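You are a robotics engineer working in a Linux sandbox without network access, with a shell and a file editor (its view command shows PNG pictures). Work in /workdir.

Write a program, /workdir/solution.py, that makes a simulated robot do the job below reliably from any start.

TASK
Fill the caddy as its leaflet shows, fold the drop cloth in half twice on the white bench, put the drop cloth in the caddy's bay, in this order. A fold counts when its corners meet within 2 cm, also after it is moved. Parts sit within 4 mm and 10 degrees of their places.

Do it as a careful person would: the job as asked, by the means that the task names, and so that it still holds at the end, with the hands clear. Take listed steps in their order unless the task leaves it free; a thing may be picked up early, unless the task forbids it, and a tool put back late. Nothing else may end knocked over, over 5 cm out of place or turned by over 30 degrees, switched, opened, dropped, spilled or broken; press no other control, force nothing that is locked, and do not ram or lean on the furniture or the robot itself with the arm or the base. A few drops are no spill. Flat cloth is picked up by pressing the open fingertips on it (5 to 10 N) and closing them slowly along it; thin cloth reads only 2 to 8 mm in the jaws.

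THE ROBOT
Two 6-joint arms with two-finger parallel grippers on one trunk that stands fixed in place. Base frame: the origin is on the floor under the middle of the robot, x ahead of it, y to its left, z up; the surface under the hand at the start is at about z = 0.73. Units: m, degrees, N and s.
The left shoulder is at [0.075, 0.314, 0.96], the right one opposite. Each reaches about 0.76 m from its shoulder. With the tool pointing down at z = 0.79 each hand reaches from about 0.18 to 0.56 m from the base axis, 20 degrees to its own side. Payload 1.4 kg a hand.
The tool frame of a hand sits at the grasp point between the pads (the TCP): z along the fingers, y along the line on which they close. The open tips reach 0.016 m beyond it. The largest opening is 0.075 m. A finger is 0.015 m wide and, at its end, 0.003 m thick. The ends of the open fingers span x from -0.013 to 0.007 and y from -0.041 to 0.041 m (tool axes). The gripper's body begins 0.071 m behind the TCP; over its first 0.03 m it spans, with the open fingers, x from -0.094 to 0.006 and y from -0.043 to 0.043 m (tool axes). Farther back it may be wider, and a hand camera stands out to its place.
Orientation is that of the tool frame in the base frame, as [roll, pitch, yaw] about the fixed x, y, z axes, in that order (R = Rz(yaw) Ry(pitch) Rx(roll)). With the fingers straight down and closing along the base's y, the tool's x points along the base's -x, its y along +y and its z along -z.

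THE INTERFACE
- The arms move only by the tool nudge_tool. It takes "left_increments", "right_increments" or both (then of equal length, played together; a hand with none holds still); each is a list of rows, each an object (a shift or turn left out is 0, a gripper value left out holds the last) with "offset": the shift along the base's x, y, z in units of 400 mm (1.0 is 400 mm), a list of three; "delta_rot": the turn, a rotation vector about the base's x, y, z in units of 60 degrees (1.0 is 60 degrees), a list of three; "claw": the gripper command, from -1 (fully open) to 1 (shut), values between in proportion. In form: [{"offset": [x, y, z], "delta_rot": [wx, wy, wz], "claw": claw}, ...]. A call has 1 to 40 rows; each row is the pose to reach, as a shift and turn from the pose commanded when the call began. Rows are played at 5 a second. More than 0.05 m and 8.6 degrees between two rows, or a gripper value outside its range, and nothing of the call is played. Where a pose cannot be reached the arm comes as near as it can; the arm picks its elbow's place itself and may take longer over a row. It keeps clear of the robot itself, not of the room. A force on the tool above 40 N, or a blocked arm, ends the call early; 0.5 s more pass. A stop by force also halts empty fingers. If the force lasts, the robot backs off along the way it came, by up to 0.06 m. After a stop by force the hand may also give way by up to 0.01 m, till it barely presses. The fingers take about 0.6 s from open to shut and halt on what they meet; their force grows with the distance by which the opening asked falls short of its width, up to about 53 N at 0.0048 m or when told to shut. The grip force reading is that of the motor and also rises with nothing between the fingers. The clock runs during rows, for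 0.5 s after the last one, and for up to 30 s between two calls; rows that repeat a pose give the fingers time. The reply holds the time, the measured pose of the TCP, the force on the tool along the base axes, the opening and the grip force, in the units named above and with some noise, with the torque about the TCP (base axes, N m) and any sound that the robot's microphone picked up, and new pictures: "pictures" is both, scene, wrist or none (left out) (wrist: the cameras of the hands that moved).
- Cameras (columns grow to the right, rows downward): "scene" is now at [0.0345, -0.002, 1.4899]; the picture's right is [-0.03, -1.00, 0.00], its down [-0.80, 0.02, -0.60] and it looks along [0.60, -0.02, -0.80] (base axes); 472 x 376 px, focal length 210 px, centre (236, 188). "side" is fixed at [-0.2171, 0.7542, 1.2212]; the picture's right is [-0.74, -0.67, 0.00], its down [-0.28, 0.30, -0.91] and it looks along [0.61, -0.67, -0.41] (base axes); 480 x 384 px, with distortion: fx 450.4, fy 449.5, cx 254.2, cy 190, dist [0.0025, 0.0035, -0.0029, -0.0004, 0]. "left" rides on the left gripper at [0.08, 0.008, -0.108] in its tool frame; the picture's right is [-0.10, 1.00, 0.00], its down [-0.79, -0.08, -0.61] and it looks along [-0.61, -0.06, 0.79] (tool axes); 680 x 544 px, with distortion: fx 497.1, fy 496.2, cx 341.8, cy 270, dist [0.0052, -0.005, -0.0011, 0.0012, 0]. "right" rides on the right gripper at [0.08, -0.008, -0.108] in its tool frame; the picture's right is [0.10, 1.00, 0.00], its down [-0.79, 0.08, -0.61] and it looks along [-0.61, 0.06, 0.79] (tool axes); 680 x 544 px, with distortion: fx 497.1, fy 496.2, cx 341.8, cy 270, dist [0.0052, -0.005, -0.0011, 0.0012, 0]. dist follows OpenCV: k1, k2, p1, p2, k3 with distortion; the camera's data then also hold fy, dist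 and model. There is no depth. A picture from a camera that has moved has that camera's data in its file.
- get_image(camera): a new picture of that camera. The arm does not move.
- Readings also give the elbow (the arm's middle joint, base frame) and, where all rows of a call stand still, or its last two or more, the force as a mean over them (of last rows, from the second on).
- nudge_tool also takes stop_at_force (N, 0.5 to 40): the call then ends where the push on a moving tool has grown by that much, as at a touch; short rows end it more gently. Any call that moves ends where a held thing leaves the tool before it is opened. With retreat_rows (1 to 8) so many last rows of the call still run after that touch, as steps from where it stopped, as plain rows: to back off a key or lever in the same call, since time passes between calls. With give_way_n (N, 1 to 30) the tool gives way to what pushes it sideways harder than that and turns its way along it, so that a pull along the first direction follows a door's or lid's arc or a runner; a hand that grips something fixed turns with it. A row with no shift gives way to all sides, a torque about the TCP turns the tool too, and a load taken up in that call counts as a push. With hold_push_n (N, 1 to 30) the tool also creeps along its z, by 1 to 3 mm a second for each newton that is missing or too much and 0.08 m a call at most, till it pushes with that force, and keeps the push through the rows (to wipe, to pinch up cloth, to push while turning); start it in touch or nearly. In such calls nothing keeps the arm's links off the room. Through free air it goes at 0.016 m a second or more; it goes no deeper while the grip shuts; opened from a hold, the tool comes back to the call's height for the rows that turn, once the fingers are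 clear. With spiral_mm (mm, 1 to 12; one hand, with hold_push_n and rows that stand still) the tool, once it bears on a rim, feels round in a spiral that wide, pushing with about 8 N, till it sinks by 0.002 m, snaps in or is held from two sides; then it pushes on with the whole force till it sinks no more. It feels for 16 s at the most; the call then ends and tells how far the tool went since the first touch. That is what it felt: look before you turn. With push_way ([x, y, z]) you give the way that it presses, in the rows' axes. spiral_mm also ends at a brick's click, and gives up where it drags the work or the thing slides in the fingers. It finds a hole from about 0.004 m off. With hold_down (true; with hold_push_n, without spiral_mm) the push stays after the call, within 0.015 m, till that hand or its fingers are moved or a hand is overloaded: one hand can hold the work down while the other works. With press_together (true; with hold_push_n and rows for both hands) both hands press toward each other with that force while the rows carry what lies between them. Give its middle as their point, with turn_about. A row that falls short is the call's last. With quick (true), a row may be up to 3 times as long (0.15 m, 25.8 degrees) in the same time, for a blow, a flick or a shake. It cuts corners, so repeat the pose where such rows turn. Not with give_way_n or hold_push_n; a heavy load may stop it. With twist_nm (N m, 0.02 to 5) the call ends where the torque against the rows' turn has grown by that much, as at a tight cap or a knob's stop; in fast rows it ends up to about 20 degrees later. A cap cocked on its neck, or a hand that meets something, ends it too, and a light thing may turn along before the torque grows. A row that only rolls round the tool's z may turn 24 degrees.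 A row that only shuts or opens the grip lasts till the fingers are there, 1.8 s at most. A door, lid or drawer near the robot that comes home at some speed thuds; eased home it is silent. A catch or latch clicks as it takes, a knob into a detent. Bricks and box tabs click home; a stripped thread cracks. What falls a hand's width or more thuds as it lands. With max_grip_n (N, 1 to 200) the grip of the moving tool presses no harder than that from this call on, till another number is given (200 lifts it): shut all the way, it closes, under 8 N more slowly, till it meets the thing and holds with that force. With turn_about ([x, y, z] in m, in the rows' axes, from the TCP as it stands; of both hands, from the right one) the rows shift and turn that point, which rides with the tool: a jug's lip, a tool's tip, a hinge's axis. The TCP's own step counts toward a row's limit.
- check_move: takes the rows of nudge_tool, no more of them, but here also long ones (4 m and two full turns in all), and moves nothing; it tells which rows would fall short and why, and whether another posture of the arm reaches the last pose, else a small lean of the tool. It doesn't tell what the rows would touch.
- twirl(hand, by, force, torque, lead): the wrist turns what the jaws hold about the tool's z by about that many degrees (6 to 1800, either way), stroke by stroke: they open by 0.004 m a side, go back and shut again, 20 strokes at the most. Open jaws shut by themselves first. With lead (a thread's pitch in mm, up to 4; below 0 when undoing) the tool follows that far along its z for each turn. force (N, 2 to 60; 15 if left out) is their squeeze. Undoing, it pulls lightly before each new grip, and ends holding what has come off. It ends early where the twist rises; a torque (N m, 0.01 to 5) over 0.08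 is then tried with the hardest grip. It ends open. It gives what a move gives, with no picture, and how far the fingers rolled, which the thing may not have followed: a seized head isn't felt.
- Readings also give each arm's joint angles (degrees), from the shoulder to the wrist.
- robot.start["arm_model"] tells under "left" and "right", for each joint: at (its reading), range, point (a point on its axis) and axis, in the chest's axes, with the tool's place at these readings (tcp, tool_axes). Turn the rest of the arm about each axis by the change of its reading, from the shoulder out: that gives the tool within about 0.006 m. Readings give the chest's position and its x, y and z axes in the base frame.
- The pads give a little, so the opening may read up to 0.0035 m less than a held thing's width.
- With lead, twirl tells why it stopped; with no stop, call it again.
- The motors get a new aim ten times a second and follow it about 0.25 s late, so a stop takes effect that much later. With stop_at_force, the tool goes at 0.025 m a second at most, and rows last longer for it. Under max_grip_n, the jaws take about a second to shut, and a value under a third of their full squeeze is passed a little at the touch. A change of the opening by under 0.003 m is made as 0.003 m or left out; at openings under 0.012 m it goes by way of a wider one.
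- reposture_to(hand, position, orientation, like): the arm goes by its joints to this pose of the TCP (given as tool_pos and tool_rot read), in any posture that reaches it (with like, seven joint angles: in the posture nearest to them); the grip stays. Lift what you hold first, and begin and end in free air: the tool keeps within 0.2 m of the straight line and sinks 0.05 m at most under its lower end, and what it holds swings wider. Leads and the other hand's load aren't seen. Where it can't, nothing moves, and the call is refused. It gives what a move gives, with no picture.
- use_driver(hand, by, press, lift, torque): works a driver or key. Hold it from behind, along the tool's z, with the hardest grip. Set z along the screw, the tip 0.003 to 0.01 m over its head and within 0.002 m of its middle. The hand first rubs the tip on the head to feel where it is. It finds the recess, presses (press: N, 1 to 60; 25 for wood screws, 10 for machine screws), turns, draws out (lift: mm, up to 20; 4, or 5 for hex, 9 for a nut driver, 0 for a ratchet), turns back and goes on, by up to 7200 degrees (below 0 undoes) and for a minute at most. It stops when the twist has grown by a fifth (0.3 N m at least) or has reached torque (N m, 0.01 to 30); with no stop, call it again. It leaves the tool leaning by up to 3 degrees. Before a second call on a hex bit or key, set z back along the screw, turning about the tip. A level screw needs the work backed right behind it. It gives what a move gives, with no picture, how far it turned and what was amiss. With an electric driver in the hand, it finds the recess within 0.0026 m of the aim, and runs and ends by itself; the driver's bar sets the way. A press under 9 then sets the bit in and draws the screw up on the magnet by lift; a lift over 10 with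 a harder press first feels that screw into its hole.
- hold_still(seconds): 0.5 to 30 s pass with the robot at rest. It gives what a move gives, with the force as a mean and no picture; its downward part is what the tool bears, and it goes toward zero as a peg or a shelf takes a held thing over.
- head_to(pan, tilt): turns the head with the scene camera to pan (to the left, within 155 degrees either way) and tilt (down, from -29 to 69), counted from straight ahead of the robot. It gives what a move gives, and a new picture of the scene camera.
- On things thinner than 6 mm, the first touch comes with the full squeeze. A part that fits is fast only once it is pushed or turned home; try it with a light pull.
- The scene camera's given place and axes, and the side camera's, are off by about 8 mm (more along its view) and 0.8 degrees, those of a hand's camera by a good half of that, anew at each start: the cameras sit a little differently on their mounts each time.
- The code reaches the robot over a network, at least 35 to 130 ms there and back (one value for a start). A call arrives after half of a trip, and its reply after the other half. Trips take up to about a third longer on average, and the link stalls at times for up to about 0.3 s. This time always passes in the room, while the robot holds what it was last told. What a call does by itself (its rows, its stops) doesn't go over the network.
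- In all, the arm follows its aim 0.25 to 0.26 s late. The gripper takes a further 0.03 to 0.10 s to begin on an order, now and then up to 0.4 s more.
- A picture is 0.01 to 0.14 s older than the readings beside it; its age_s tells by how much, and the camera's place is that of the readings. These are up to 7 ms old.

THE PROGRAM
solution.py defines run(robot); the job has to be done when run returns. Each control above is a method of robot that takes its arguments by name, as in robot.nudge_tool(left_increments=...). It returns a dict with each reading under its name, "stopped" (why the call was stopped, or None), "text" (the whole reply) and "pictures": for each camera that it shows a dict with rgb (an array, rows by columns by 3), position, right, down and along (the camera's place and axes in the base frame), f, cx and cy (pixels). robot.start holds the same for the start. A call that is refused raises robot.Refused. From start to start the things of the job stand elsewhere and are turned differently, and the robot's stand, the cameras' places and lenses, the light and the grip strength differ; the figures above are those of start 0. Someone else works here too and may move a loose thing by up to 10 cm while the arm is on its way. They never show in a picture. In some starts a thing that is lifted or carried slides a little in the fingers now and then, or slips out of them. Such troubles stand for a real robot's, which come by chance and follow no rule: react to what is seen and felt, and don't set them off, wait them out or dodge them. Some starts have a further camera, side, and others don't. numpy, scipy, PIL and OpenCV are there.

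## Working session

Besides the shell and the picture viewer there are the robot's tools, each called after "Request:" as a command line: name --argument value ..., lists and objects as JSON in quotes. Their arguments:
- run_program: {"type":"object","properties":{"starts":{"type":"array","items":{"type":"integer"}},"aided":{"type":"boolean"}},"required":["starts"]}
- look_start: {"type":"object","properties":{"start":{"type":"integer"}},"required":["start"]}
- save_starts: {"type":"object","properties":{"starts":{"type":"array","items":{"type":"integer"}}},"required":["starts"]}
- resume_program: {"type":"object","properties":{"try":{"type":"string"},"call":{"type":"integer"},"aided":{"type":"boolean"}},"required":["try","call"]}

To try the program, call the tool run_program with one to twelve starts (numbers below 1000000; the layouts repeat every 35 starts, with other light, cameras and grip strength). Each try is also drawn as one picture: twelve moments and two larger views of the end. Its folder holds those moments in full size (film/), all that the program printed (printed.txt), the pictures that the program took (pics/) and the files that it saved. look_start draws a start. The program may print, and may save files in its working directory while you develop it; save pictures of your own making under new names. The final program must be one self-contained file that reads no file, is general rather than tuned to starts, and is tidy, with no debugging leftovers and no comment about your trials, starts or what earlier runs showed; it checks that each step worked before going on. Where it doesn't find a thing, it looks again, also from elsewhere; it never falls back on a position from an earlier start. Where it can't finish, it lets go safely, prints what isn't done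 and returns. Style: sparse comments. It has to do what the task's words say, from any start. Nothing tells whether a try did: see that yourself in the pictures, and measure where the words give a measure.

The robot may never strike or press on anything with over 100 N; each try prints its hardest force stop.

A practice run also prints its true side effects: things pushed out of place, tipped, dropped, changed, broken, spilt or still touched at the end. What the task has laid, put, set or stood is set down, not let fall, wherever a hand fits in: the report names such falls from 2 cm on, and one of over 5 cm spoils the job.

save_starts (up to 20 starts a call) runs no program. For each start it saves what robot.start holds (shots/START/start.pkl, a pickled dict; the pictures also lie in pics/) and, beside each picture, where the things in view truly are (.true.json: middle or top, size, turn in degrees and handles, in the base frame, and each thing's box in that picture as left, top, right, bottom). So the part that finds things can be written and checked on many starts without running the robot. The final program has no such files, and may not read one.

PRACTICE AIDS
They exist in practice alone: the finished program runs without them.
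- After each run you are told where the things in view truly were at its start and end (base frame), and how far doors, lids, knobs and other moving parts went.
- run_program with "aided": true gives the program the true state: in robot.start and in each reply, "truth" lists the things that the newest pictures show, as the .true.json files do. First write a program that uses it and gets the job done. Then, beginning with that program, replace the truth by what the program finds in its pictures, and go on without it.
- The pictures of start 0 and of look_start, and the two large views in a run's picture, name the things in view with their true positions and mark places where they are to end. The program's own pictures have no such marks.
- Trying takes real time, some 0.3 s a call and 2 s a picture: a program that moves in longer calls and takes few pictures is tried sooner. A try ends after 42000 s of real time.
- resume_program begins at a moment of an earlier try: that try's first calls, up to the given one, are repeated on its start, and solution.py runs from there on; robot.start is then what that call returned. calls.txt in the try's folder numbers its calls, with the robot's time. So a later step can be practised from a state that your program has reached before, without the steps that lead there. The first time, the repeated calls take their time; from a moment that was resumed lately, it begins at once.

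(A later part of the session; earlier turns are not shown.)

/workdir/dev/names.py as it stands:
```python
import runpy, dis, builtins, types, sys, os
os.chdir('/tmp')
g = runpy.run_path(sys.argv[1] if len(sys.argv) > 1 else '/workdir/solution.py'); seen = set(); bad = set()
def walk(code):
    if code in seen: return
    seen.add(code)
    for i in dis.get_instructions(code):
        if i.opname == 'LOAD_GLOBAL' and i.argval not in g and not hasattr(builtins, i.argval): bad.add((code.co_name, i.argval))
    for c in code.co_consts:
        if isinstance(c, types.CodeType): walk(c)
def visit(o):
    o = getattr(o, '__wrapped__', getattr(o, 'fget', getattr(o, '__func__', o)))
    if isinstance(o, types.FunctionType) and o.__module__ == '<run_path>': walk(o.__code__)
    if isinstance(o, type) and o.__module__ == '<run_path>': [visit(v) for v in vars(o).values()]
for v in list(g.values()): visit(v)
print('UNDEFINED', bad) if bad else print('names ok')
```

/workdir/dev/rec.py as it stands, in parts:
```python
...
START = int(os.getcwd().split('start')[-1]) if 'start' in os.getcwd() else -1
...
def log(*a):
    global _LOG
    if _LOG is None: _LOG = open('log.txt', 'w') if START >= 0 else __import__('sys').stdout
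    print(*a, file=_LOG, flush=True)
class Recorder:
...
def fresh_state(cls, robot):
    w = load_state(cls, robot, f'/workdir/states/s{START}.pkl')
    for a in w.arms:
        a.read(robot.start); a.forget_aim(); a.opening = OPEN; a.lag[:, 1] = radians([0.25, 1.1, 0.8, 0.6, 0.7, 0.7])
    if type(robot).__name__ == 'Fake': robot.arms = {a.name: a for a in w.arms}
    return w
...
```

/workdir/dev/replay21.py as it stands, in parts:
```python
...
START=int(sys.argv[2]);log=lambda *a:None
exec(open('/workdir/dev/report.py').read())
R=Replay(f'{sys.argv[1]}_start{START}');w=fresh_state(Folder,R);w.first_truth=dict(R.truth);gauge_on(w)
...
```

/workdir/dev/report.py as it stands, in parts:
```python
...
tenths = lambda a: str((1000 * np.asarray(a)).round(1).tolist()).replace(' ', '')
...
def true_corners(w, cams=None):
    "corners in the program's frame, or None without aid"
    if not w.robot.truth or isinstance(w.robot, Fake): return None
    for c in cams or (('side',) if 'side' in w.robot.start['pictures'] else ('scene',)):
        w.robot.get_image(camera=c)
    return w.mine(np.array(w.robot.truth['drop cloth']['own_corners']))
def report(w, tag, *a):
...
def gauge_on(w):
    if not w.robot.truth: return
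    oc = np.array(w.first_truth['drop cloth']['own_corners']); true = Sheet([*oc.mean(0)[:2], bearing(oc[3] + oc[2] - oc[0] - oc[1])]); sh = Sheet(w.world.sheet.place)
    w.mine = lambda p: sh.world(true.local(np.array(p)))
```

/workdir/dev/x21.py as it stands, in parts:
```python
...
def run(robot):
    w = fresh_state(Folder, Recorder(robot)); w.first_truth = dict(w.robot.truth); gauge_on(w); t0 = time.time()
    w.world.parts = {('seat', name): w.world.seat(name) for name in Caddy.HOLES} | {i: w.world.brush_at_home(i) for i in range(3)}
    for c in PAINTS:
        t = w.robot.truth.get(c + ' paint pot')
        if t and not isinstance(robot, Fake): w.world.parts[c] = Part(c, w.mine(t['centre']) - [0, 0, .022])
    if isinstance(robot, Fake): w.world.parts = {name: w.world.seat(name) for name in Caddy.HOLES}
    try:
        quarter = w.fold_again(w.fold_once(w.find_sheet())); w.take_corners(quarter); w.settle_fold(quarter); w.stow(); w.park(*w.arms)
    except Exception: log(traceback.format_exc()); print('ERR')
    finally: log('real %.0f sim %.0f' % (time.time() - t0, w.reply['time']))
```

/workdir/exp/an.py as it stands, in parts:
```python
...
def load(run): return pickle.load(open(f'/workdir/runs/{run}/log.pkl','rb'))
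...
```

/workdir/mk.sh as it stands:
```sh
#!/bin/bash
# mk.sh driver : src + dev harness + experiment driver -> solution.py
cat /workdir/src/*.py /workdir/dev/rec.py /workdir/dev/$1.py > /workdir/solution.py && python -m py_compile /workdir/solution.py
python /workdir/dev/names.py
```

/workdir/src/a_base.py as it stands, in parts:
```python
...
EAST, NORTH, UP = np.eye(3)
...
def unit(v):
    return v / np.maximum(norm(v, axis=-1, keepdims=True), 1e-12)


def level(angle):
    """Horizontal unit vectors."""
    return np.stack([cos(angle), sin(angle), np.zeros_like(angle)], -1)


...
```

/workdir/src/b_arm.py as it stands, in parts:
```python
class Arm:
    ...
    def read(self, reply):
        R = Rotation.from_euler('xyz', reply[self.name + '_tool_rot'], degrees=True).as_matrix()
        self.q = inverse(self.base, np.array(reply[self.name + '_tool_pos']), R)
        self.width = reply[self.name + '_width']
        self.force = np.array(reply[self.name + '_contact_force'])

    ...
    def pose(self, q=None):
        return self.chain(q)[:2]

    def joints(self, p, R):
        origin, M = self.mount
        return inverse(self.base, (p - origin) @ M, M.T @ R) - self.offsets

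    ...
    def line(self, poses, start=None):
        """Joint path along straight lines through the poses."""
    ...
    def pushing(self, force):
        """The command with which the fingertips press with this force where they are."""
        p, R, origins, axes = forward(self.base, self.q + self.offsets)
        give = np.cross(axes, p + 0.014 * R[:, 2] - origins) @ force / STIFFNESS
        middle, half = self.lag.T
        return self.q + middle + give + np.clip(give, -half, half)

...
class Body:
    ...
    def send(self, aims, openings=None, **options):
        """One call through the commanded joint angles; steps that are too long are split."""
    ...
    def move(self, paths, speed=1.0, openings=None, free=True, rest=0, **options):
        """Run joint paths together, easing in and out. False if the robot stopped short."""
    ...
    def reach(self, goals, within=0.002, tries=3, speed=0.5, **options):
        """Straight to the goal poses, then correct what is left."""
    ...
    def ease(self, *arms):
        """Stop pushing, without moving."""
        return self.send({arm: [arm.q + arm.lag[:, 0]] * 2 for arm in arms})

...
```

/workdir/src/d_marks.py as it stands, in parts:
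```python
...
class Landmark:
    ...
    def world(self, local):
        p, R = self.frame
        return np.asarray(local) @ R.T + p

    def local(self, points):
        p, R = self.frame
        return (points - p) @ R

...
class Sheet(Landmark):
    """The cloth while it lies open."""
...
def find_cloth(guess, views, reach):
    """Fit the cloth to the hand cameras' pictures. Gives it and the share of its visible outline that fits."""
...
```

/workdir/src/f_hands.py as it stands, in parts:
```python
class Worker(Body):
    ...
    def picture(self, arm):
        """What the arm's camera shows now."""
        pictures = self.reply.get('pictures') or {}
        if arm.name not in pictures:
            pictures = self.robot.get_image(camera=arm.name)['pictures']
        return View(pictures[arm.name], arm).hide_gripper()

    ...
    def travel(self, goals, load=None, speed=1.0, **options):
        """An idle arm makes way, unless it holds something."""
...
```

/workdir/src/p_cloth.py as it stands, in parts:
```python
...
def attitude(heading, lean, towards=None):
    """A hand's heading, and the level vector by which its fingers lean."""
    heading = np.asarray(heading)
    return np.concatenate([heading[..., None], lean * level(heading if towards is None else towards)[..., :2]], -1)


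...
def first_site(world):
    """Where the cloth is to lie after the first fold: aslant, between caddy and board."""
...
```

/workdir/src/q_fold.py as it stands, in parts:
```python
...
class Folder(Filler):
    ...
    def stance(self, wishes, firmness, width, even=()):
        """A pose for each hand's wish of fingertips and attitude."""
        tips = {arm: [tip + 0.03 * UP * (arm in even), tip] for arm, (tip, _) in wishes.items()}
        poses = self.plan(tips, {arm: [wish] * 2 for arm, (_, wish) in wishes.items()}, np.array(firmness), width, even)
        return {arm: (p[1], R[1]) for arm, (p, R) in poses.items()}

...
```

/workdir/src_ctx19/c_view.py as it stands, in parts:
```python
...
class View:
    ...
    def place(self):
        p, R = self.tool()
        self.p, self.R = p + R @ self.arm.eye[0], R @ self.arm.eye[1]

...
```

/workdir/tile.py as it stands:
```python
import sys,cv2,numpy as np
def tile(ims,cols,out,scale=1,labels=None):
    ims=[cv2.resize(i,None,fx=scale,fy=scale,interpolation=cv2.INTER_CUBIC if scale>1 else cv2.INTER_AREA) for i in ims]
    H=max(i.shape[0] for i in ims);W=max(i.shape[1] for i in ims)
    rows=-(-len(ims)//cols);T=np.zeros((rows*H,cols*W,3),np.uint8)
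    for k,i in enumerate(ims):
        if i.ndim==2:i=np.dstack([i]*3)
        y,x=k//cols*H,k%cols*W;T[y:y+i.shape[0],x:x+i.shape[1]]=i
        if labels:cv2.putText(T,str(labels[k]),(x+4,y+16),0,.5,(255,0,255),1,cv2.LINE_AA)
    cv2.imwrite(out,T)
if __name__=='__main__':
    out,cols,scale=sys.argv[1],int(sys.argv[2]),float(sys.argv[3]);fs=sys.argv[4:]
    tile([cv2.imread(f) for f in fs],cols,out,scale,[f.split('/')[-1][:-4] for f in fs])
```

```bash
cd /workdir && cat src/c_view.py
```

```text
# ------------------------------------------------------------------ vision

# Outline of a finger in the hand camera's view: x, y beyond the pad's face, z (tool axes).
FINGER = np.array([[6.6, 23.6, -52], [6.6, 7.55, -13.6], [6.5, 2.7, 14.3], [5.9, 0, 13.7],
                   [-4.4, 0, 13.7], [-17, 0, -0.4], [-56.6, 2.7, -43.9]]) / 1000


def finger_outlines(width):
    return [(FINGER + [0, width / 2, 0]) * [1, side, 1] for side in (1, -1)]


class Edges:
    """Contour samples: points, tangents, and the colour step from left to right of each (zero for any step)."""

    def __init__(self, points, tangents, step):
        self.points = np.reshape(points, (-1, 3))
        self.tangents = np.broadcast_to(tangents, self.points.shape)
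        self.steps = np.broadcast_to(np.asarray(step, float), self.points.shape)

    @staticmethod
    def join(parts):
        return Edges(*(np.vstack([getattr(e, name) for e in parts]) for name in ('points', 'tangents', 'steps')))

    @staticmethod
    def line(a, b, count, step):
        a, b = np.array(a, float), np.array(b, float)
        return Edges(a + np.outer((np.arange(count) + 1) / (count + 1), b - a), unit(b - a), step)

    @staticmethod
    def circle(centre, radius, count, step):
        a = np.arange(count) * 2 * pi / count
        return Edges(centre + radius * level(a), level(a + pi / 2), step)

    def moved(self, p, R):
        return Edges(self.points @ R.T + p, self.tangents @ R.T, self.steps)

    def __getitem__(self, index):
        return Edges(self.points[index], self.tangents[index], self.steps[index])


class View:
    """An undistorted picture with the pose of its camera."""

    def __init__(self, picture, arm=None, q=None):
        self.focal = np.array([picture['f'], picture.get('fy', picture['f'])])
        self.centre = np.array([picture['cx'], picture['cy']], float)
        lens = np.vstack([np.c_[np.diag(self.focal), self.centre], [0, 0, 1]])
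        rgb = cv2.undistort(np.asarray(picture['rgb']), lens, np.array(picture.get('dist', np.zeros(5)), float))[:440]
        self.image = cv2.GaussianBlur(rgb.astype(np.float32), (0, 0), 0.7)
        self.hidden = np.ones(rgb.shape[:2], np.uint8)
        self.hidden[4:-4, 4:-4] = 0
        self.p, self.R = np.array(picture['position'], float), camera_axes(picture)
        self.arm, self.blurs = arm, {}
        if arm:
            self.q, self.width, self.play = arm.q if q is None else q, arm.width, np.zeros(6)
            self.place()

    def tool(self):
        return self.arm.pose(self.q + self.play)

    def place(self):
        p, R = self.tool()
        self.p, self.R = p + R @ self.arm.eye[0], R @ self.arm.eye[1]

    def hide_gripper(self):
        p, R = self.tool()
        self.hidden[430:] = 1
        for outline in finger_outlines(self.width):
            uv = self.project(np.vstack([outline, outline[0] - [0.04, 0, 0]]) @ R.T + p)
            polygon = [uv.round().astype(np.int32)]
            cv2.fillPoly(self.hidden, polygon, 1)
            cv2.polylines(self.hidden, polygon, True, 1, 7)
        return self

    def without(self, parts):
        """The same view with these parts masked."""
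        view = copy(self)
        view.hidden = self.hidden.copy()
        for part in parts:
            ring = (part.radius + 0.001) * level(np.arange(16) * pi / 8) @ frame_along(part.axis, unit(part.axis + NORTH + 0.3)).T
            points = np.vstack([ring + part.along(s) for s in (part.sunk, part.length)])
            if ((points - self.p) @ self.R[:, 2]).min() > 0.02:
                cv2.fillConvexPoly(view.hidden, cv2.convexHull(self.project(points).round().astype(np.int32)), 1)
        return view

    def project(self, points):
        c = (points - self.p) @ self.R
        return c[..., :2] / np.maximum(c[..., 2:], 1e-3) * self.focal + self.centre

    def ray(self, uv):
        xy = (np.asarray(uv) - self.centre) / self.focal
        return np.concatenate([xy, np.ones_like(xy[..., :1])], -1) @ self.R.T

    def on_plane(self, uv, z):
        ray = self.ray(uv)
        return self.p + ray * (z - self.p[2]) / np.minimum(ray[..., 2:], -1e-3)

    def sample(self, uv, image=None):
        """Picture values at pixel positions, and whether these can be seen."""
        at = np.clip(uv, -9, 9999).astype(np.float32).reshape(-1, uv.shape[-2], 2)
        values = cv2.remap(self.image if image is None else image, at, None, cv2.INTER_LINEAR)
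        seen = cv2.remap(self.hidden, at, None, cv2.INTER_NEAREST, borderValue=1) == 0
        return values.reshape(uv.shape[:-1] + values.shape[2:]), seen.reshape(uv.shape[:-1])

    def normals(self, edges):
        uv = self.project(edges.points)
        along = unit(self.project(edges.points + 1e-4 * edges.tangents) - uv)
        return uv, along[:, ::-1] * [-1, 1]

    def match(self, edges, reach):
        """The strongest fitting colour step near each sample: pixel, normal, found, visible."""
        uv, normal = self.normals(edges)
        s = np.arange(-reach - 1.5, reach + 1.6, 0.5)
        colours, seen = self.sample(uv[:, None] + normal[:, None] * s[:, None])
        change = (colours[:, 4:] - colours[:, :-4]) * (seen[:, 4:] & seen[:, :-4])[..., None]
        size = norm(edges.steps, axis=1)[:, None]
        slope = np.where(size > 0, np.einsum('nsc,nc->ns', change, unit(edges.steps)), norm(change, axis=2))
        s, size = s[2:-2], np.where(size > 0, size, 50)
        peaks = (slope[:, 1:-1] >= slope[:, :-2]) & (slope[:, 1:-1] > slope[:, 2:])
        merit = np.minimum(slope, 0.3 * size) * (1 - 0.5 * (s / s[-1]) ** 2) + 0.05 * slope
        k = 1 + (merit[:, 1:-1] * peaks).argmax(1)
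        i = np.arange(len(k))
        a, b, c = slope[i, k - 1], slope[i, k], slope[i, k + 1]
        offset = s[k] + 0.25 * np.clip((a - c) / np.minimum(a - 2 * b + c, -1e-6), -2, 2)
        visible = seen[:, seen.shape[1] // 2]
        found = visible & peaks[i, k - 1] & (b > np.maximum(0.1 * size[:, 0], 2.5)) & seen[i, k] & seen[i, k + 4]
        return uv + normal * offset[:, None], normal, found, visible

    def misfit(self, points, pixels, normal):
        """Distances from matched edges in pixels, and their gradients by the points."""
        c = (points - self.p) @ self.R
        scaled = normal * self.focal / c[:, 2:]
        gradient = np.c_[scaled, -(scaled * c[:, :2]).sum(1) / c[:, 2]] @ self.R.T
        return ((self.project(points) - pixels) * normal).sum(1), gradient

    def contrast(self, uv, normal, steps, gap):
        """How well each colour step shows between two points gap pixels to either side; 0 where hidden."""
        if gap not in self.blurs:
            self.blurs[gap] = cv2.GaussianBlur(self.image, (0, 0), gap / 2).round().astype(np.uint8)
        (a, left), (b, right) = (self.sample(uv + side * gap * normal, self.blurs[gap]) for side in (-1, 1))
        weights = (steps / (0.5 * (steps ** 2).sum(-1, keepdims=True))).astype(np.float32)
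        return np.clip(np.einsum('...c,...c', b - a.astype(np.float32), weights), -0.5, 1) * (left & right)

    def support(self, edges, shifts, gap):
        """How many samples of the contour show when it is shifted in space."""
        return self.contrast(self.project(edges.points + shifts[:, None]), self.normals(edges)[1], edges.steps, gap).sum(1)


def grid(reach, step):
    """Level offsets on a square grid."""
    x = np.arange(-int(reach / step), int(reach / step) + 1) * step
    return np.stack([*np.meshgrid(x, x), np.zeros((len(x), len(x)))], -1).reshape(-1, 3)


def twist_jacobian(points, gradient, centre):
    """Derivatives by a turn about centre and by a shift of the points."""
    return np.c_[np.cross(points - centre, gradient), gradient]


def robust_step(residual, jacobian, scale, state, spread):
    """One Gauss-Newton step with Cauchy weights and a Gaussian prior round zero."""
    weight = 1 / (1 + (residual / scale) ** 2) / (2 * scale) ** 2
    normal = jacobian.T @ (jacobian * weight[:, None]) + np.diag(1 / spread ** 2)
    return -np.linalg.solve(normal, jacobian.T @ (weight * residual) + state / spread ** 2)


def fit_camera(view, edges, reaches, turn_spread, shift_spread):
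    """Move the camera till the edges fit. Gives the numbers of fitting and of visible samples."""
    state, spread = np.zeros(6), np.repeat([turn_spread, shift_spread], 3)
    for reach in reaches:
        pixels, normal, found, visible = view.match(edges, reach)
        for _ in range(3):
            residual, gradient = view.misfit(edges.points[found], pixels[found], normal[found])
            step = robust_step(residual, -twist_jacobian(edges.points[found], gradient, view.p), reach / 4, state, spread)
            state += step
            view.R, view.p = turn(step[:3]) @ view.R, view.p + step[3:]
    return (np.abs(residual) < 1).sum(), visible.sum()


def calibrate_eye(arm, pictures):
    """Find the hand camera's mount from the outline of the open fingers."""
    view = View(pictures[0])
    view.image = np.sort([View(picture).image for picture in pictures], 0)[-2]
    view.p, view.R = arm.eye
    parts = []
    for side, outline in zip((1, -1), finger_outlines(arm.width)):
        parts += [Edges.line(a, b, count, [50 * side] * 3) for a, b, count in zip(outline, outline[1:], (14, 8, 3, 4, 8, 12))]
    fitting, visible = fit_camera(view, Edges.join(parts), (30, 20, 12, 8, 5, 3, 2, 2), 0.007, 0.005)
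    if fitting > 0.6 * visible:
        arm.eye = view.p, view.R
    return fitting > 0.6 * visible
```

```bash
cd /workdir
ls runs | tail -15; for s in 1 2 3 5 7 8 12 13 15 16 19; do echo "$s $(grep -E 'located Half' runs/030_start$s/log.txt)"; done; grep -E ">>| over |Error|Trouble:|Blocked:" runs/030_start5/log.txt; head -50 runs/030_start5/calls.txt | tail -30
```

```text
029_start3
029_start5
029_start7
029_start8
030_start1
030_start12
030_start13
030_start15
030_start16
030_start19
030_start2
030_start3
030_start5
030_start7
030_start8
1    >> 24 t57 located Half [ 0.3557  0.0722 -0.9272] share 0.87 [[2.9,2.4],[4.8,-1.0],[8.0,-3.3],[4.7,-0.1]] 
2    >> 24 t59 located Half [ 0.3653  0.0808 -0.9681] share 0.83 [[4.8,0.2],[6.6,-3.9],[18.4,-16.7],[-3.1,-15.0]] 
3    >> 24 t62 located Half [ 0.3603  0.0788 -0.9226] share 0.80 [[8.8,-1.1],[5.8,-0.9],[13.4,-4.2],[11.9,-3.5]] 
5    >> 24 t57 located Half [ 0.3487  0.1238 -0.9042] share 0.81 [[2.6,1.9],[4.8,-1.4],[7.8,-2.5],[6.9,0.9]] 
7    >> 25 t64 located Half [ 0.3379  0.0778 -0.8505] share 0.90 [[1.7,2.0],[2.7,-2.1],[4.9,-2.6],[9.5,1.9]] 
8    >> 24 t59 located Half [ 0.3579  0.1225 -0.9752] share 0.88 [[3.6,-1.3],[6.6,-4.5],[57.2,-31.4],[10.1,-31.0]] 
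12    >> 24 t56 located Half [ 0.3529  0.0775 -0.9089] share 0.81 [[2.7,-0.3],[4.9,-4.3],[7.9,-5.4],[11.4,-2.0]] 
13    >> 24 t59 located Half [ 0.351   0.1984 -0.9032] share 0.89 [[4.7,-1.7],[3.3,-5.1],[7.7,-6.0],[8.5,-3.4]] 
15    >> 24 t59 located Half [ 0.3586  0.0812 -0.9317] share 0.83 [[3.1,-1.5],[4.7,-5.3],[8.5,-6.9],[7.7,-3.7]] 
16    >> 24 t64 located Half [ 0.3524  0.0555 -0.9186] share 0.85 [[2.2,4.5],[1.4,1.5],[6.8,-1.3],[14.6,2.8]] 
19    >> 24 t60 located Half [ 0.3581  0.0815 -0.9359] share 0.87 [[2.9,-3.0],[4.9,-5.6],[8.3,-9.4],[6.2,-5.4]] 
   >> 3 t13 located Sheet [ 0.4559  0.1208 -0.0135] share 0.89 [[0.8,1.1],[2.7,0.5],[-0.3,2.4],[-0.2,-1.0]] 
   8 t20 over ['[0.8,-0.9,7.7]', '[0.1,-1.2,9.0]']
   >> 13 t28 pinched w [2.3,2.3] moved [[18,0],[19,-4],[-22,-4],[-22,3]]
   >> 15 t34 carried 3 w [2.3,2.3] 297 [[-6,149,-1],[1,-147,1],[3,-148,1],[1,147,-2]] z 24
   >> 19 t46 carried 12 w [2.3,2.3] 299 [[116,95,1],[-117,-92,1],[-116,-94,0],[118,91,-1]] z 1
   >> 24 t57 located Half [ 0.3487  0.1238 -0.9042] share 0.81 [[2.6,1.9],[4.8,-1.4],[7.8,-2.5],[6.9,0.9]] 
   29 t64 over ['[-3.5,-2.1,7.7]']
   >> 37 t75 pinched w [4.0,24.4] moved [[-11,-18],[-10,22],[-11,20],[-10,-17]]
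   43 t85 over ['[-2.5,0.3,8.4]']
   >> 49 t92 pinched w [4.0,3.0] moved [[11,0],[25,-3],[23,-2],[9,0]]
   >> 51 t97 carried 3 w [4.0,2.6] 26 [[8,12,-1],[-7,-8,5],[-6,-10,-2],[5,5,-3]] z 14
   >> 55 t107 carried 12 w [4.0,2.6] 16 [[1,9,-3],[-4,-1,3],[0,-6,2],[2,-1,-1]] z 1
   >> 59 t120 located Quarter [ 0.368  -0.0317 -0.2419] share 0.88 [[6.5,11.8],[2.5,2.6],[6.5,-1.6],[10.5,3.4]] 14
   >> 67 t141 corners 0 w [3.6,5.0] 20 [[37,10,-9],[30,-4,-22],[40,-1,-16],[36,5,-9]]
   >> 74 t157 carried 3 w [23.4,4.6] 25 [[-3,10,-6],[6,-7,11],[0,-9,0],[-3,6,-6]] z 234
   >> 77 t170 carried 11 w [23.4,4.6] 29 [[0,-1,-13],[-2,7,15],[3,-4,8],[-1,-1,-10]] z 5
   >> 80 t173 bench  w [23.4,25.7] 23 [[6,-2,-7],[-7,6,10],[-2,-2,2],[4,-2,-5]] z 1
   >> 83 t175 corners again w [23.4,4.0] 27 [[38,14,-6],[31,-5,-24],[40,-2,-18],[40,9,-10]]
   >> 86 t184 carried 3 w [23.4,4.0] 27 [[-7,-5,-12],[-1,7,12],[6,0,6],[2,-3,-5]] z 298
   >> 89 t196 carried 11 w [23.4,4.0] 25 [[-3,5,-10],[9,-4,10],[-2,-4,5],[-3,4,-6]] z 38
   >> 92 t200 BAY 13 [[73,-82,7],[69,-93,13],[75,-87,12],[73,-84,9]]
   >> 94 t202 located Quarter [ 0.4626 -0.2982  4.7478] share 0.99 [[10.3,-11.7],[0.6,-5.2],[4.3,-12.4],[8.3,-11.6]] 13
21 47.1 s nudge_tool
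22 49.2 s nudge_tool
23 53.6 s nudge_tool
24 57.4 s nudge_tool
25 60.3 s nudge_tool
26 61.4 s nudge_tool
27 62.6 s nudge_tool
28 63.6 s nudge_tool
29 64.4 s nudge_tool
30 64.5 s get_image
31 66.0 s nudge_tool
32 67.2 s nudge_tool
33 69.9 s nudge_tool
34 71.1 s nudge_tool
35 72.5 s nudge_tool
36 73.7 s nudge_tool
37 74.7 s nudge_tool
38 74.7 s get_image
39 81.6 s nudge_tool
40 82.5 s nudge_tool
41 83.2 s nudge_tool
42 84.1 s nudge_tool
43 84.9 s nudge_tool
44 85.0 s get_image
45 86.4 s nudge_tool
46 87.7 s nudge_tool
47 90.1 s nudge_tool
48 91.3 s nudge_tool
49 92.3 s nudge_tool
50 92.4 s get_image
```

```bash
cd /workdir && cat dev/lib.py dev/sheet.py dev/tpics.py dev/dc.sh dev/dryc.py
```

```text
import sys,glob,pickle,json,os,time
sys.path[:0]=['/workdir']
from tile import tile
for _f in sorted(glob.glob('/workdir/src/*.py')): exec(compile(open(_f).read(),_f,'exec'))
np.set_printoptions(precision=4,suppress=True,linewidth=170)
def bgr(a): return np.ascontiguousarray(np.clip(a,0,255).astype(np.uint8)[...,::-1])
def shot(s): return pickle.load(open(f'/workdir/shots/{s}/start.pkl','rb'))
def truth(s): return json.load(open(f'/workdir/shots/{s%35}/pics/000_scene.true.json'))['things']
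def dots(v,uv,col=(255,0,255),r=1,k=1):
    for u in np.reshape(uv,(-1,2)):
        if np.abs(u).max()<5000: cv2.circle(v,(int(((u[0]+.5)*k-.5)*16),int(((u[1]+.5)*k-.5)*16)),int(16*r),col,-1,cv2.LINE_AA,4)
def rect(view,o,ex,ey,nx,ny):
    i,j=np.meshgrid(np.arange(nx),np.arange(ny))
    v,s=view.sample(view.project(np.asarray(o)+i[...,None]*np.asarray(ex)+j[...,None]*np.asarray(ey)));return v,s
def calls(run,pics=True):
    d=glob.glob(f'/workdir/runs/{run}')[0];out=[]
    with open(d+'/calls.pkl','rb') as f:
        while True:
            try:out.append(pickle.load(f))
            except (EOFError,pickle.UnpicklingError):break
    return out
def decode(r):
    r=dict(r)
    if r.get('pictures'):r['pictures']={c:{**p,'rgb':cv2.imdecode(p['rgb'],1)} for c,p in r['pictures'].items()}
    return r
class EndOfLog(BaseException):pass
class Replay:
    class Refused(Exception):pass
    def __init__(s,run):s.c=calls(run);s.start=decode(s.c[0][2]);s.n=0;s.truth={};s._truth(s.start)
    def _truth(s,r):
        t=r.get('truth') or []
        if isinstance(t,dict):t=t.get('things',[])
        if t:s.fresh=t
        for x in t:s.truth[x['name']]=x
    def __getattr__(s,name):
        if name.startswith('_'):raise AttributeError(name)
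        def call(**k):
            s.n+=1
            if s.n>=len(s.c) or s.c[s.n][0]!=name:raise EndOfLog(f'{s.n} wanted {name}')
            s._truth(s.c[s.n][2]);return decode(s.c[s.n][2])
        return call
def log(*a):print(*a)
def true_marks(s):
    T={t['name']:t for t in truth(s)};oc=np.array(T['drop cloth']['own_corners']);c=T['paint caddy'];b=T['brown project board']
    return Caddy([*c['centre'][:2],radians(c['yaw'])]),Board([*b['centre'][:2],radians(b['yaw'])]),Sheet([*oc.mean(0)[:2],bearing(oc[3]+oc[2]-oc[0]-oc[1])])
def gauge(world,s):
    "p,R taking true coordinates to the program's"
    A=np.array([m.frame[0] for m in true_marks(s)[:2]]);B=np.array([world.caddy.frame[0],world.board.frame[0]])
    R=about(UP,bearing(B[1]-B[0])-bearing(A[1]-A[0]));return B[1]-R@A[1],R
def surveyed(run):
    w=Worker(Replay(run));w.world=w.overview();views=w.survey();return w,views
def saved(s):
    "world, views, true parts of a stored survey"
    d=pickle.load(open(f'/workdir/v/sv{s}.pkl','rb'));views=[]
    for e in d['views']:
        v=View.__new__(View);v.__dict__.update(e);v.image=v.image.astype(np.float32);v.blurs={};v.name=v.arm;views.append(v)
    p,R=d['gauge'];T={}
    for t in d['truth']:
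        if 'pot' in t['name']:T[t['name'].split()[0]]=(R@np.array(t['centre'])+p,t['tilt'],t['yaw'])
    return World(*(k(p) for k,p in zip((Caddy,Board,Sheet),d['marks']))),views,T
def crop_part(P,f,size=200,what=None):
    v=P.view;uv=v.project(f.middle);r=(f.length*.55+.012)*497/norm(v.p-f.middle);M=np.array([[2*r/size,0,uv[0]-r],[0,2*r/size,uv[1]-r]])
    src=bgr(v.image) if what is None else bgr(np.repeat(what[...,None],3,2)*255)
    im=cv2.warpAffine(src,M,(size,size),flags=cv2.WARP_INVERSE_MAP|cv2.INTER_CUBIC)
    pts,_,fa=(POT if f.is_pot else BRUSH).contour(f.foot[None],f.axis[None],v.p);dots(im,(v.project(pts[0][fa[0]])-uv+r)*size/2/r,r=.8);return im
def arms_of(run):
    d=pickle.load(open(glob.glob(f'/workdir/runs/{run}')[0]+'/state.pkl','rb'));arms={}
    for s in d['arms']:
        a=Arm.__new__(Arm);a.__dict__.update({'tilt':np.array([-.002*s['side'],.015,0]),'attempt':None,'failures':[],'shyness':0,**s});arms[a.name]=a
    w=World(*(k(p) for k,p in zip((Caddy,Board,Sheet),d['marks'])));w.arms=tuple(arms.values());return arms,w
def view_of(c,n,arms,cam=None):
    r=decode(c[n][2]);cam=cam or next(iter(r['pictures']));a=arms[cam];a.read(next(c[i][2] for i in range(n,-1,-1) if 'left_tool_rot' in c[i][2]));return View(r['pictures'][cam],a).hide_gripper()
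def arms_from(s):
    d=pickle.load(open(f'/workdir/states/s{s}.pkl','rb'));arms={}
    for x in d['arms']:
        a=Arm.__new__(Arm);a.__dict__.update({'tilt':np.array([-.002*x['side'],.015,0]),'attempt':None,'failures':[],'shyness':0,**x});arms[a.name]=a
    w=World(*(k(p) for k,p in zip((Caddy,Board,Sheet),d['marks'])));w.arms=tuple(arms.values());return arms,w
# sheet.py run cam calls... -> /tmp/s.png ; cam may be a list like side,left ; crop via env CROP=x0,y0,x1,y1 (side/scene), K scale
exec(open('/workdir/dev/lib.py').read())
run,cams=sys.argv[1],sys.argv[2].split(',');C=calls(run);want=[int(x) for x in sys.argv[3:]]
crop=[int(x) for x in os.environ['CROP'].split(',')] if 'CROP' in os.environ else None
W=int(os.environ.get('W',400));ims=[]
for i in want:
    for j in range(i,len(C)):
        p=C[j][2].get('pictures') or {}
        hit=[c for c in cams if c in p]
        if hit:
            for c in hit:
                im=cv2.imdecode(p[c]['rgb'],1)[...,::-1]
                if crop: im=im[crop[1]:crop[3],crop[0]:crop[2]]
                im=cv2.resize(im,(W,int(W*im.shape[0]/im.shape[1])),interpolation=cv2.INTER_CUBIC if W>im.shape[1] else cv2.INTER_AREA).copy()
                cv2.putText(im,f'{j} {c}',(4,16),0,.5,(0,0,255),2);ims.append(im)
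            break
n=int(os.environ.get('N',4));h=max(i.shape[0] for i in ims)
out=np.zeros((h*((len(ims)+n-1)//n),W*n,3),np.uint8)
for k,im in enumerate(ims): out[h*(k//n):h*(k//n)+im.shape[0],W*(k%n):W*(k%n+1)]=im
cv2.imwrite(os.environ.get('O','/tmp/s.png'),out)
# tpics.py run cam tag1,tag2 starts.. : wrist pictures at the first log lines with these tags
exec(open('/workdir/dev/lib.py').read())
import re
run,cam,tags=sys.argv[1],sys.argv[2],sys.argv[3].split(',');ims=[]
x0,y0,x1,y1=[int(x) for x in os.environ.get('CROP','140,80,540,340').split(',')];W=int(os.environ.get('W',400))
for s in sys.argv[4:]:
    C=calls(f'{run}_start{s}');L=open(f'/workdir/runs/{run}_start{s}/log.txt').read().split(os.environ.get('AFTER','>> FOLD1'))[-1 if 'LAST' in os.environ else 1]
    for tag in tags:
        m=re.search(r'(\d+) '+tag,L)
        if not m: ims.append(np.zeros((int(W*(y1-y0)/(x1-x0)),W,3),np.uint8));continue
        i=int(m.group(1))
        while cam not in (C[i][2].get('pictures') or {}): i+=int(os.environ.get('STEP',-1))
        im=cv2.imdecode(C[i][2]['pictures'][cam]['rgb'],1)[...,::-1][y0:y1,x0:x1];im=cv2.resize(im,(W,int(W*(y1-y0)/(x1-x0))),interpolation=cv2.INTER_AREA).astype(float)
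        if 'RAW' not in os.environ: g=im.mean(2);lo,hi=np.percentile(g[g>70],[3,99.5]);im=(im-lo)/(hi-lo)*200+45
        im=im.clip(0,255).astype(np.uint8).copy();cv2.putText(im,f'{s} {i}',(4,16),0,.6,(0,0,255),2);ims.append(im)
n=int(os.environ.get('N',4));ims+=[ims[0]*0]*(-len(ims)%n);cv2.imwrite('/tmp/s.png',np.vstack([np.hstack(ims[i:i+n]) for i in range(0,len(ims),n)]))
#!/bin/bash
# dc.sh driver : dry run of a cloth driver on ten starts
cd /workdir; export OMP_NUM_THREADS=1
timeout 550 python dev/dryc.py $1 ${A:-1 2 3 7 10 19} > /tmp/a.txt 2>&1 & timeout 550 python dev/dryc.py $1 ${B:-5 8 12 13 15 16} > /tmp/b.txt 2>&1; wait
cat /tmp/a.txt /tmp/b.txt | grep -v "${HIDE:-GAPS 0.00[0-3]}" | grep -v '^ *File\|^ *[~^]\|^Trace\|^$' | grep -v 'GAPS sidle 0.0[2-9]\|GAPS sidle 0.[1-9]' | sed 's/np.int64//g' | tr -s ' ' | tr '\n' ';' | sed 's/--/\n--/g; s/GAPS //g'
# dry run of a cloth driver with an ideal robot: dryc.py driver start...
exec(open('/workdir/dev/lib.py').read());exec(open('/workdir/dev/fake.py').read());exec(open('/workdir/dev/rec.py').read())
class Recorder:
    def __new__(c,r):return r
exec(open(f'/workdir/dev/{sys.argv[1]}.py').read())
Arm.learn=lambda *a:None
find_cloth=lambda g,v,r:(g,1.)
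find_landmark=lambda g,v,r:(g,1.)
_t=Fake.nudge_tool
def _n(s,**k):
    r=_t(s,**k)
    for h in('left','right'):r[h+'_width']=s.r[h+'_width']=max(.0045,r[h+'_width'])
    return r
Fake.nudge_tool=_n
Worker.picture=lambda s,a:None
def log(*a):
    s=' '.join(map(str,a))
    if os.environ.get('V') or any(k in s for k in ('Trac','real','lean got','bay cost')) or ('GAPS' in s and 'GAPS 0.000' not in s):print(s[-900:] if 'Trac' in s else s[:150])
def note(*a):pass
for START in map(int,sys.argv[2:]):
    print('--',START);run(Fake(START))
```

```bash
cd /workdir && cat > dev/x22.py <<'E'
exec(open('/workdir/dev/report.py').read())
def wipe(w, arm, shift, force, rows):
    p, R = arm.pose(); extra = arm.pushing(-force * UP + 0.8 * force * unit(shift)) - arm.q
    first = arm.pushing(-force * UP)
    w.send({arm: list(np.linspace(arm.aim, first, 4)[1:])})
    p, R = arm.pose(); extra = arm.pushing(-force * UP + 0.6 * force * unit(shift)) - arm.q
    w.send({arm: [arm.joints(p + t * shift, R) + extra for t in np.linspace(0, 1, rows + 1)]})
    log('   wiped', tenths(arm.pose()[0] - p), 'F', arm.force)
    w.ease(arm)
def run(robot):
    w = fresh_state(Folder, Recorder(robot)); t0 = time.time()
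    w.first_truth = {t['name']: t for t in __import__('json').load(open(f'/workdir/shots/{START}/pics/000_scene.true.json'))['things']}; gauge_on(w)
    w.world.parts = {}
    try:
        w.left.opening = w.left.width; w.right.opening = w.right.width
        half, share = find_cloth(first_site(w.world), [w.picture(w.left)], 0.06); report(w, 'located', half, share)
        def state(tag):
            c = half.local(true_corners(w)); log('   >>', w.robot.n, tag, tenths(c[:, :2] - np.array([[0, 1], [0, -1], [0, -1], [0, 1]]) * Sheet.HALF), 'p', tenths([c[0, 0] - c[3, 0], c[1, 0] - c[2, 0]]))
        x = 0.155
        for force, rows, length in ((4, 10, .015), (10, 10, .015), (4, 2, .015), (2, 10, .015)):
            wishes = {w.right: (half.world([x, 0, 0.003]), attitude(half.place[2] + pi, radians(25)))}
            p, R = w.stance(wishes, [3, 0.5, 0.5], 0.07, [w.right])[w.right]
            if x == 0.155: w.travel({w.right: (p + 0.04 * UP, R)}, openings={w.right: 0.06})
            w.reach({w.right: (p + 0.007 * UP, R)}, tries=2)
            w.move({w.right: w.right.line([(p - 0.002 * UP, R)])}, 0.15, free=False)
            wipe(w, w.right, length * level(half.place[2]), force, rows)
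            p, R = w.right.pose(); w.move({w.right: w.right.line([(p + 0.012 * UP, R)])}, 0.3)
            state('F%d rows %d' % (force, rows)); w.robot.get_image(camera='left'); x += 0.006
    except Exception: log(traceback.format_exc()); print('ERR')
    finally: log('real %.0f sim %.0f' % (time.time() - t0, w.reply['time']))
E
./mk.sh x22; ls shots | head -40 | tr '\n' ' '
```

```text
names ok
0 1 10 11 12 13 14 15 16 17 18 19 2 3 4 5 6 7 8 9 
```

Request:
resume_program --try "030_start5" --call 24 --aided true

```text
start 5: the program ran to its end; ended at 105 s after 36 calls; force stops 0; side effects: none; picture: runs/031_start5/film.png
truly, at the start (base frame, m): paint caddy middle [0.509, -0.343, 0.748], turned 167.0 degrees; red paint pot middle [0.387, 0.524, 0.752], turned 116.0 degrees; yellow paint pot middle [0.31, 0.499, 0.752], turned -164.0 degrees; green paint pot middle [0.612, 0.471, 0.745], turned -72.0 degrees; blue paint pot middle [0.448, 0.435, 0.764], turned 38.0 degrees; white paint pot middle [0.331, 0.28, 0.753], turned -127.0 degrees; black paint pot middle [0.325, 0.405, 0.764], turned 84.0 degrees; stencil brush middle [0.535, 0.432, 0.791], turned -87.0 degrees; stencil brush middle [0.538, 0.38, 0.791], turned -87.0 degrees; stencil brush middle [0.541, 0.328, 0.791], turned -87.0 degrees; drop cloth middle [0.445, 0.13, 0.731], its own corners [[0.245, 0.277, 0.731], [0.247, -0.018, 0.731], [0.643, -0.016, 0.731], [0.643, 0.275, 0.731]], 99% lying open; white bench top [0.545, -0.12, 0.73], turned -90.0 degrees; brown project board middle [0.433, 0.375, 0.745], turned -87.0 degrees
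truly, at the end (base frame, m): paint caddy middle [0.509, -0.343, 0.748], turned 167.0 degrees; red paint pot middle [0.387, 0.524, 0.752], turned 116.0 degrees; yellow paint pot middle [0.31, 0.499, 0.752], turned -164.0 degrees; green paint pot middle [0.612, 0.471, 0.745], turned -72.0 degrees; blue paint pot middle [0.448, 0.435, 0.764], turned 38.0 degrees; white paint pot middle [0.388, 0.281, 0.752], turned -66.0 degrees; black paint pot middle [0.325, 0.405, 0.764], turned 84.0 degrees; stencil brush middle [0.535, 0.432, 0.791], turned -87.0 degrees; stencil brush middle [0.538, 0.38, 0.791], turned -87.0 degrees; stencil brush middle [0.541, 0.328, 0.791], turned -87.0 degrees; drop cloth middle [0.432, 0.004, 0.731], its own corners [[0.494, 0.168, 0.733], [0.258, -0.006, 0.733], [0.258, -0.009, 0.732], [0.496, 0.165, 0.731]], 52% lying open; white bench top [0.545, -0.12, 0.73], turned -90.0 degrees; paint caddy leaflet middle [0.765, 0.169, 0.863], turned -90.0 degrees; tile collage leaflet middle [0.614, 0.18, 0.508], turned -90.0 degrees; brown project board middle [0.433, 0.375, 0.745], turned -87.0 degrees
```

```bash
cd /workdir; cat runs/031_start5/log.txt
```

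```text
   >> 0 t57 located Half [ 0.3494  0.1246 -0.9047] share 0.86 [[2.7,0.8],[5.1,-2.4],[8.1,-3.6],[7.1,-0.1]] 
   GAPS 0.000  0/0
   wiped [7.5,-13.9,-0.8] F [-8.1 -1.4  6.3]
   >> 10 F4 rows 10 [[14.4,-2.2],[13.7,-3.0],[16.6,-4.1],[18.8,-3.1]] p [-4.4,-3.0]
   GAPS 0.000  0/0
   wiped [13.1,-18.8,-0.9] F [-6.1  2.2 14.3]
   >> 19 F10 rows 10 [[37.1,-1.2],[31.3,-1.8],[34.3,-2.9],[41.5,-2.2]] p [-4.4,-3.0]
   GAPS 0.000  0/0
   wiped [10.1,-16.4,-0.1] F [-9.3 -1.8  6.2]
   >> 27 F4 rows 2 [[55.7,-2.1],[44.8,-1.1],[47.7,-2.2],[59.3,-2.4]] p [-3.6,-3.0]
   GAPS 0.000  0/0
   wiped [9.2,-12.6,-0.6] F [-3.3  0.6  3.2]
   >> 35 F2 rows 10 [[69.9,-2.0],[56.8,-0.5],[59.1,-2.4],[73.5,-2.3]] p [-3.6,-2.3]
real 448 sim 105
```

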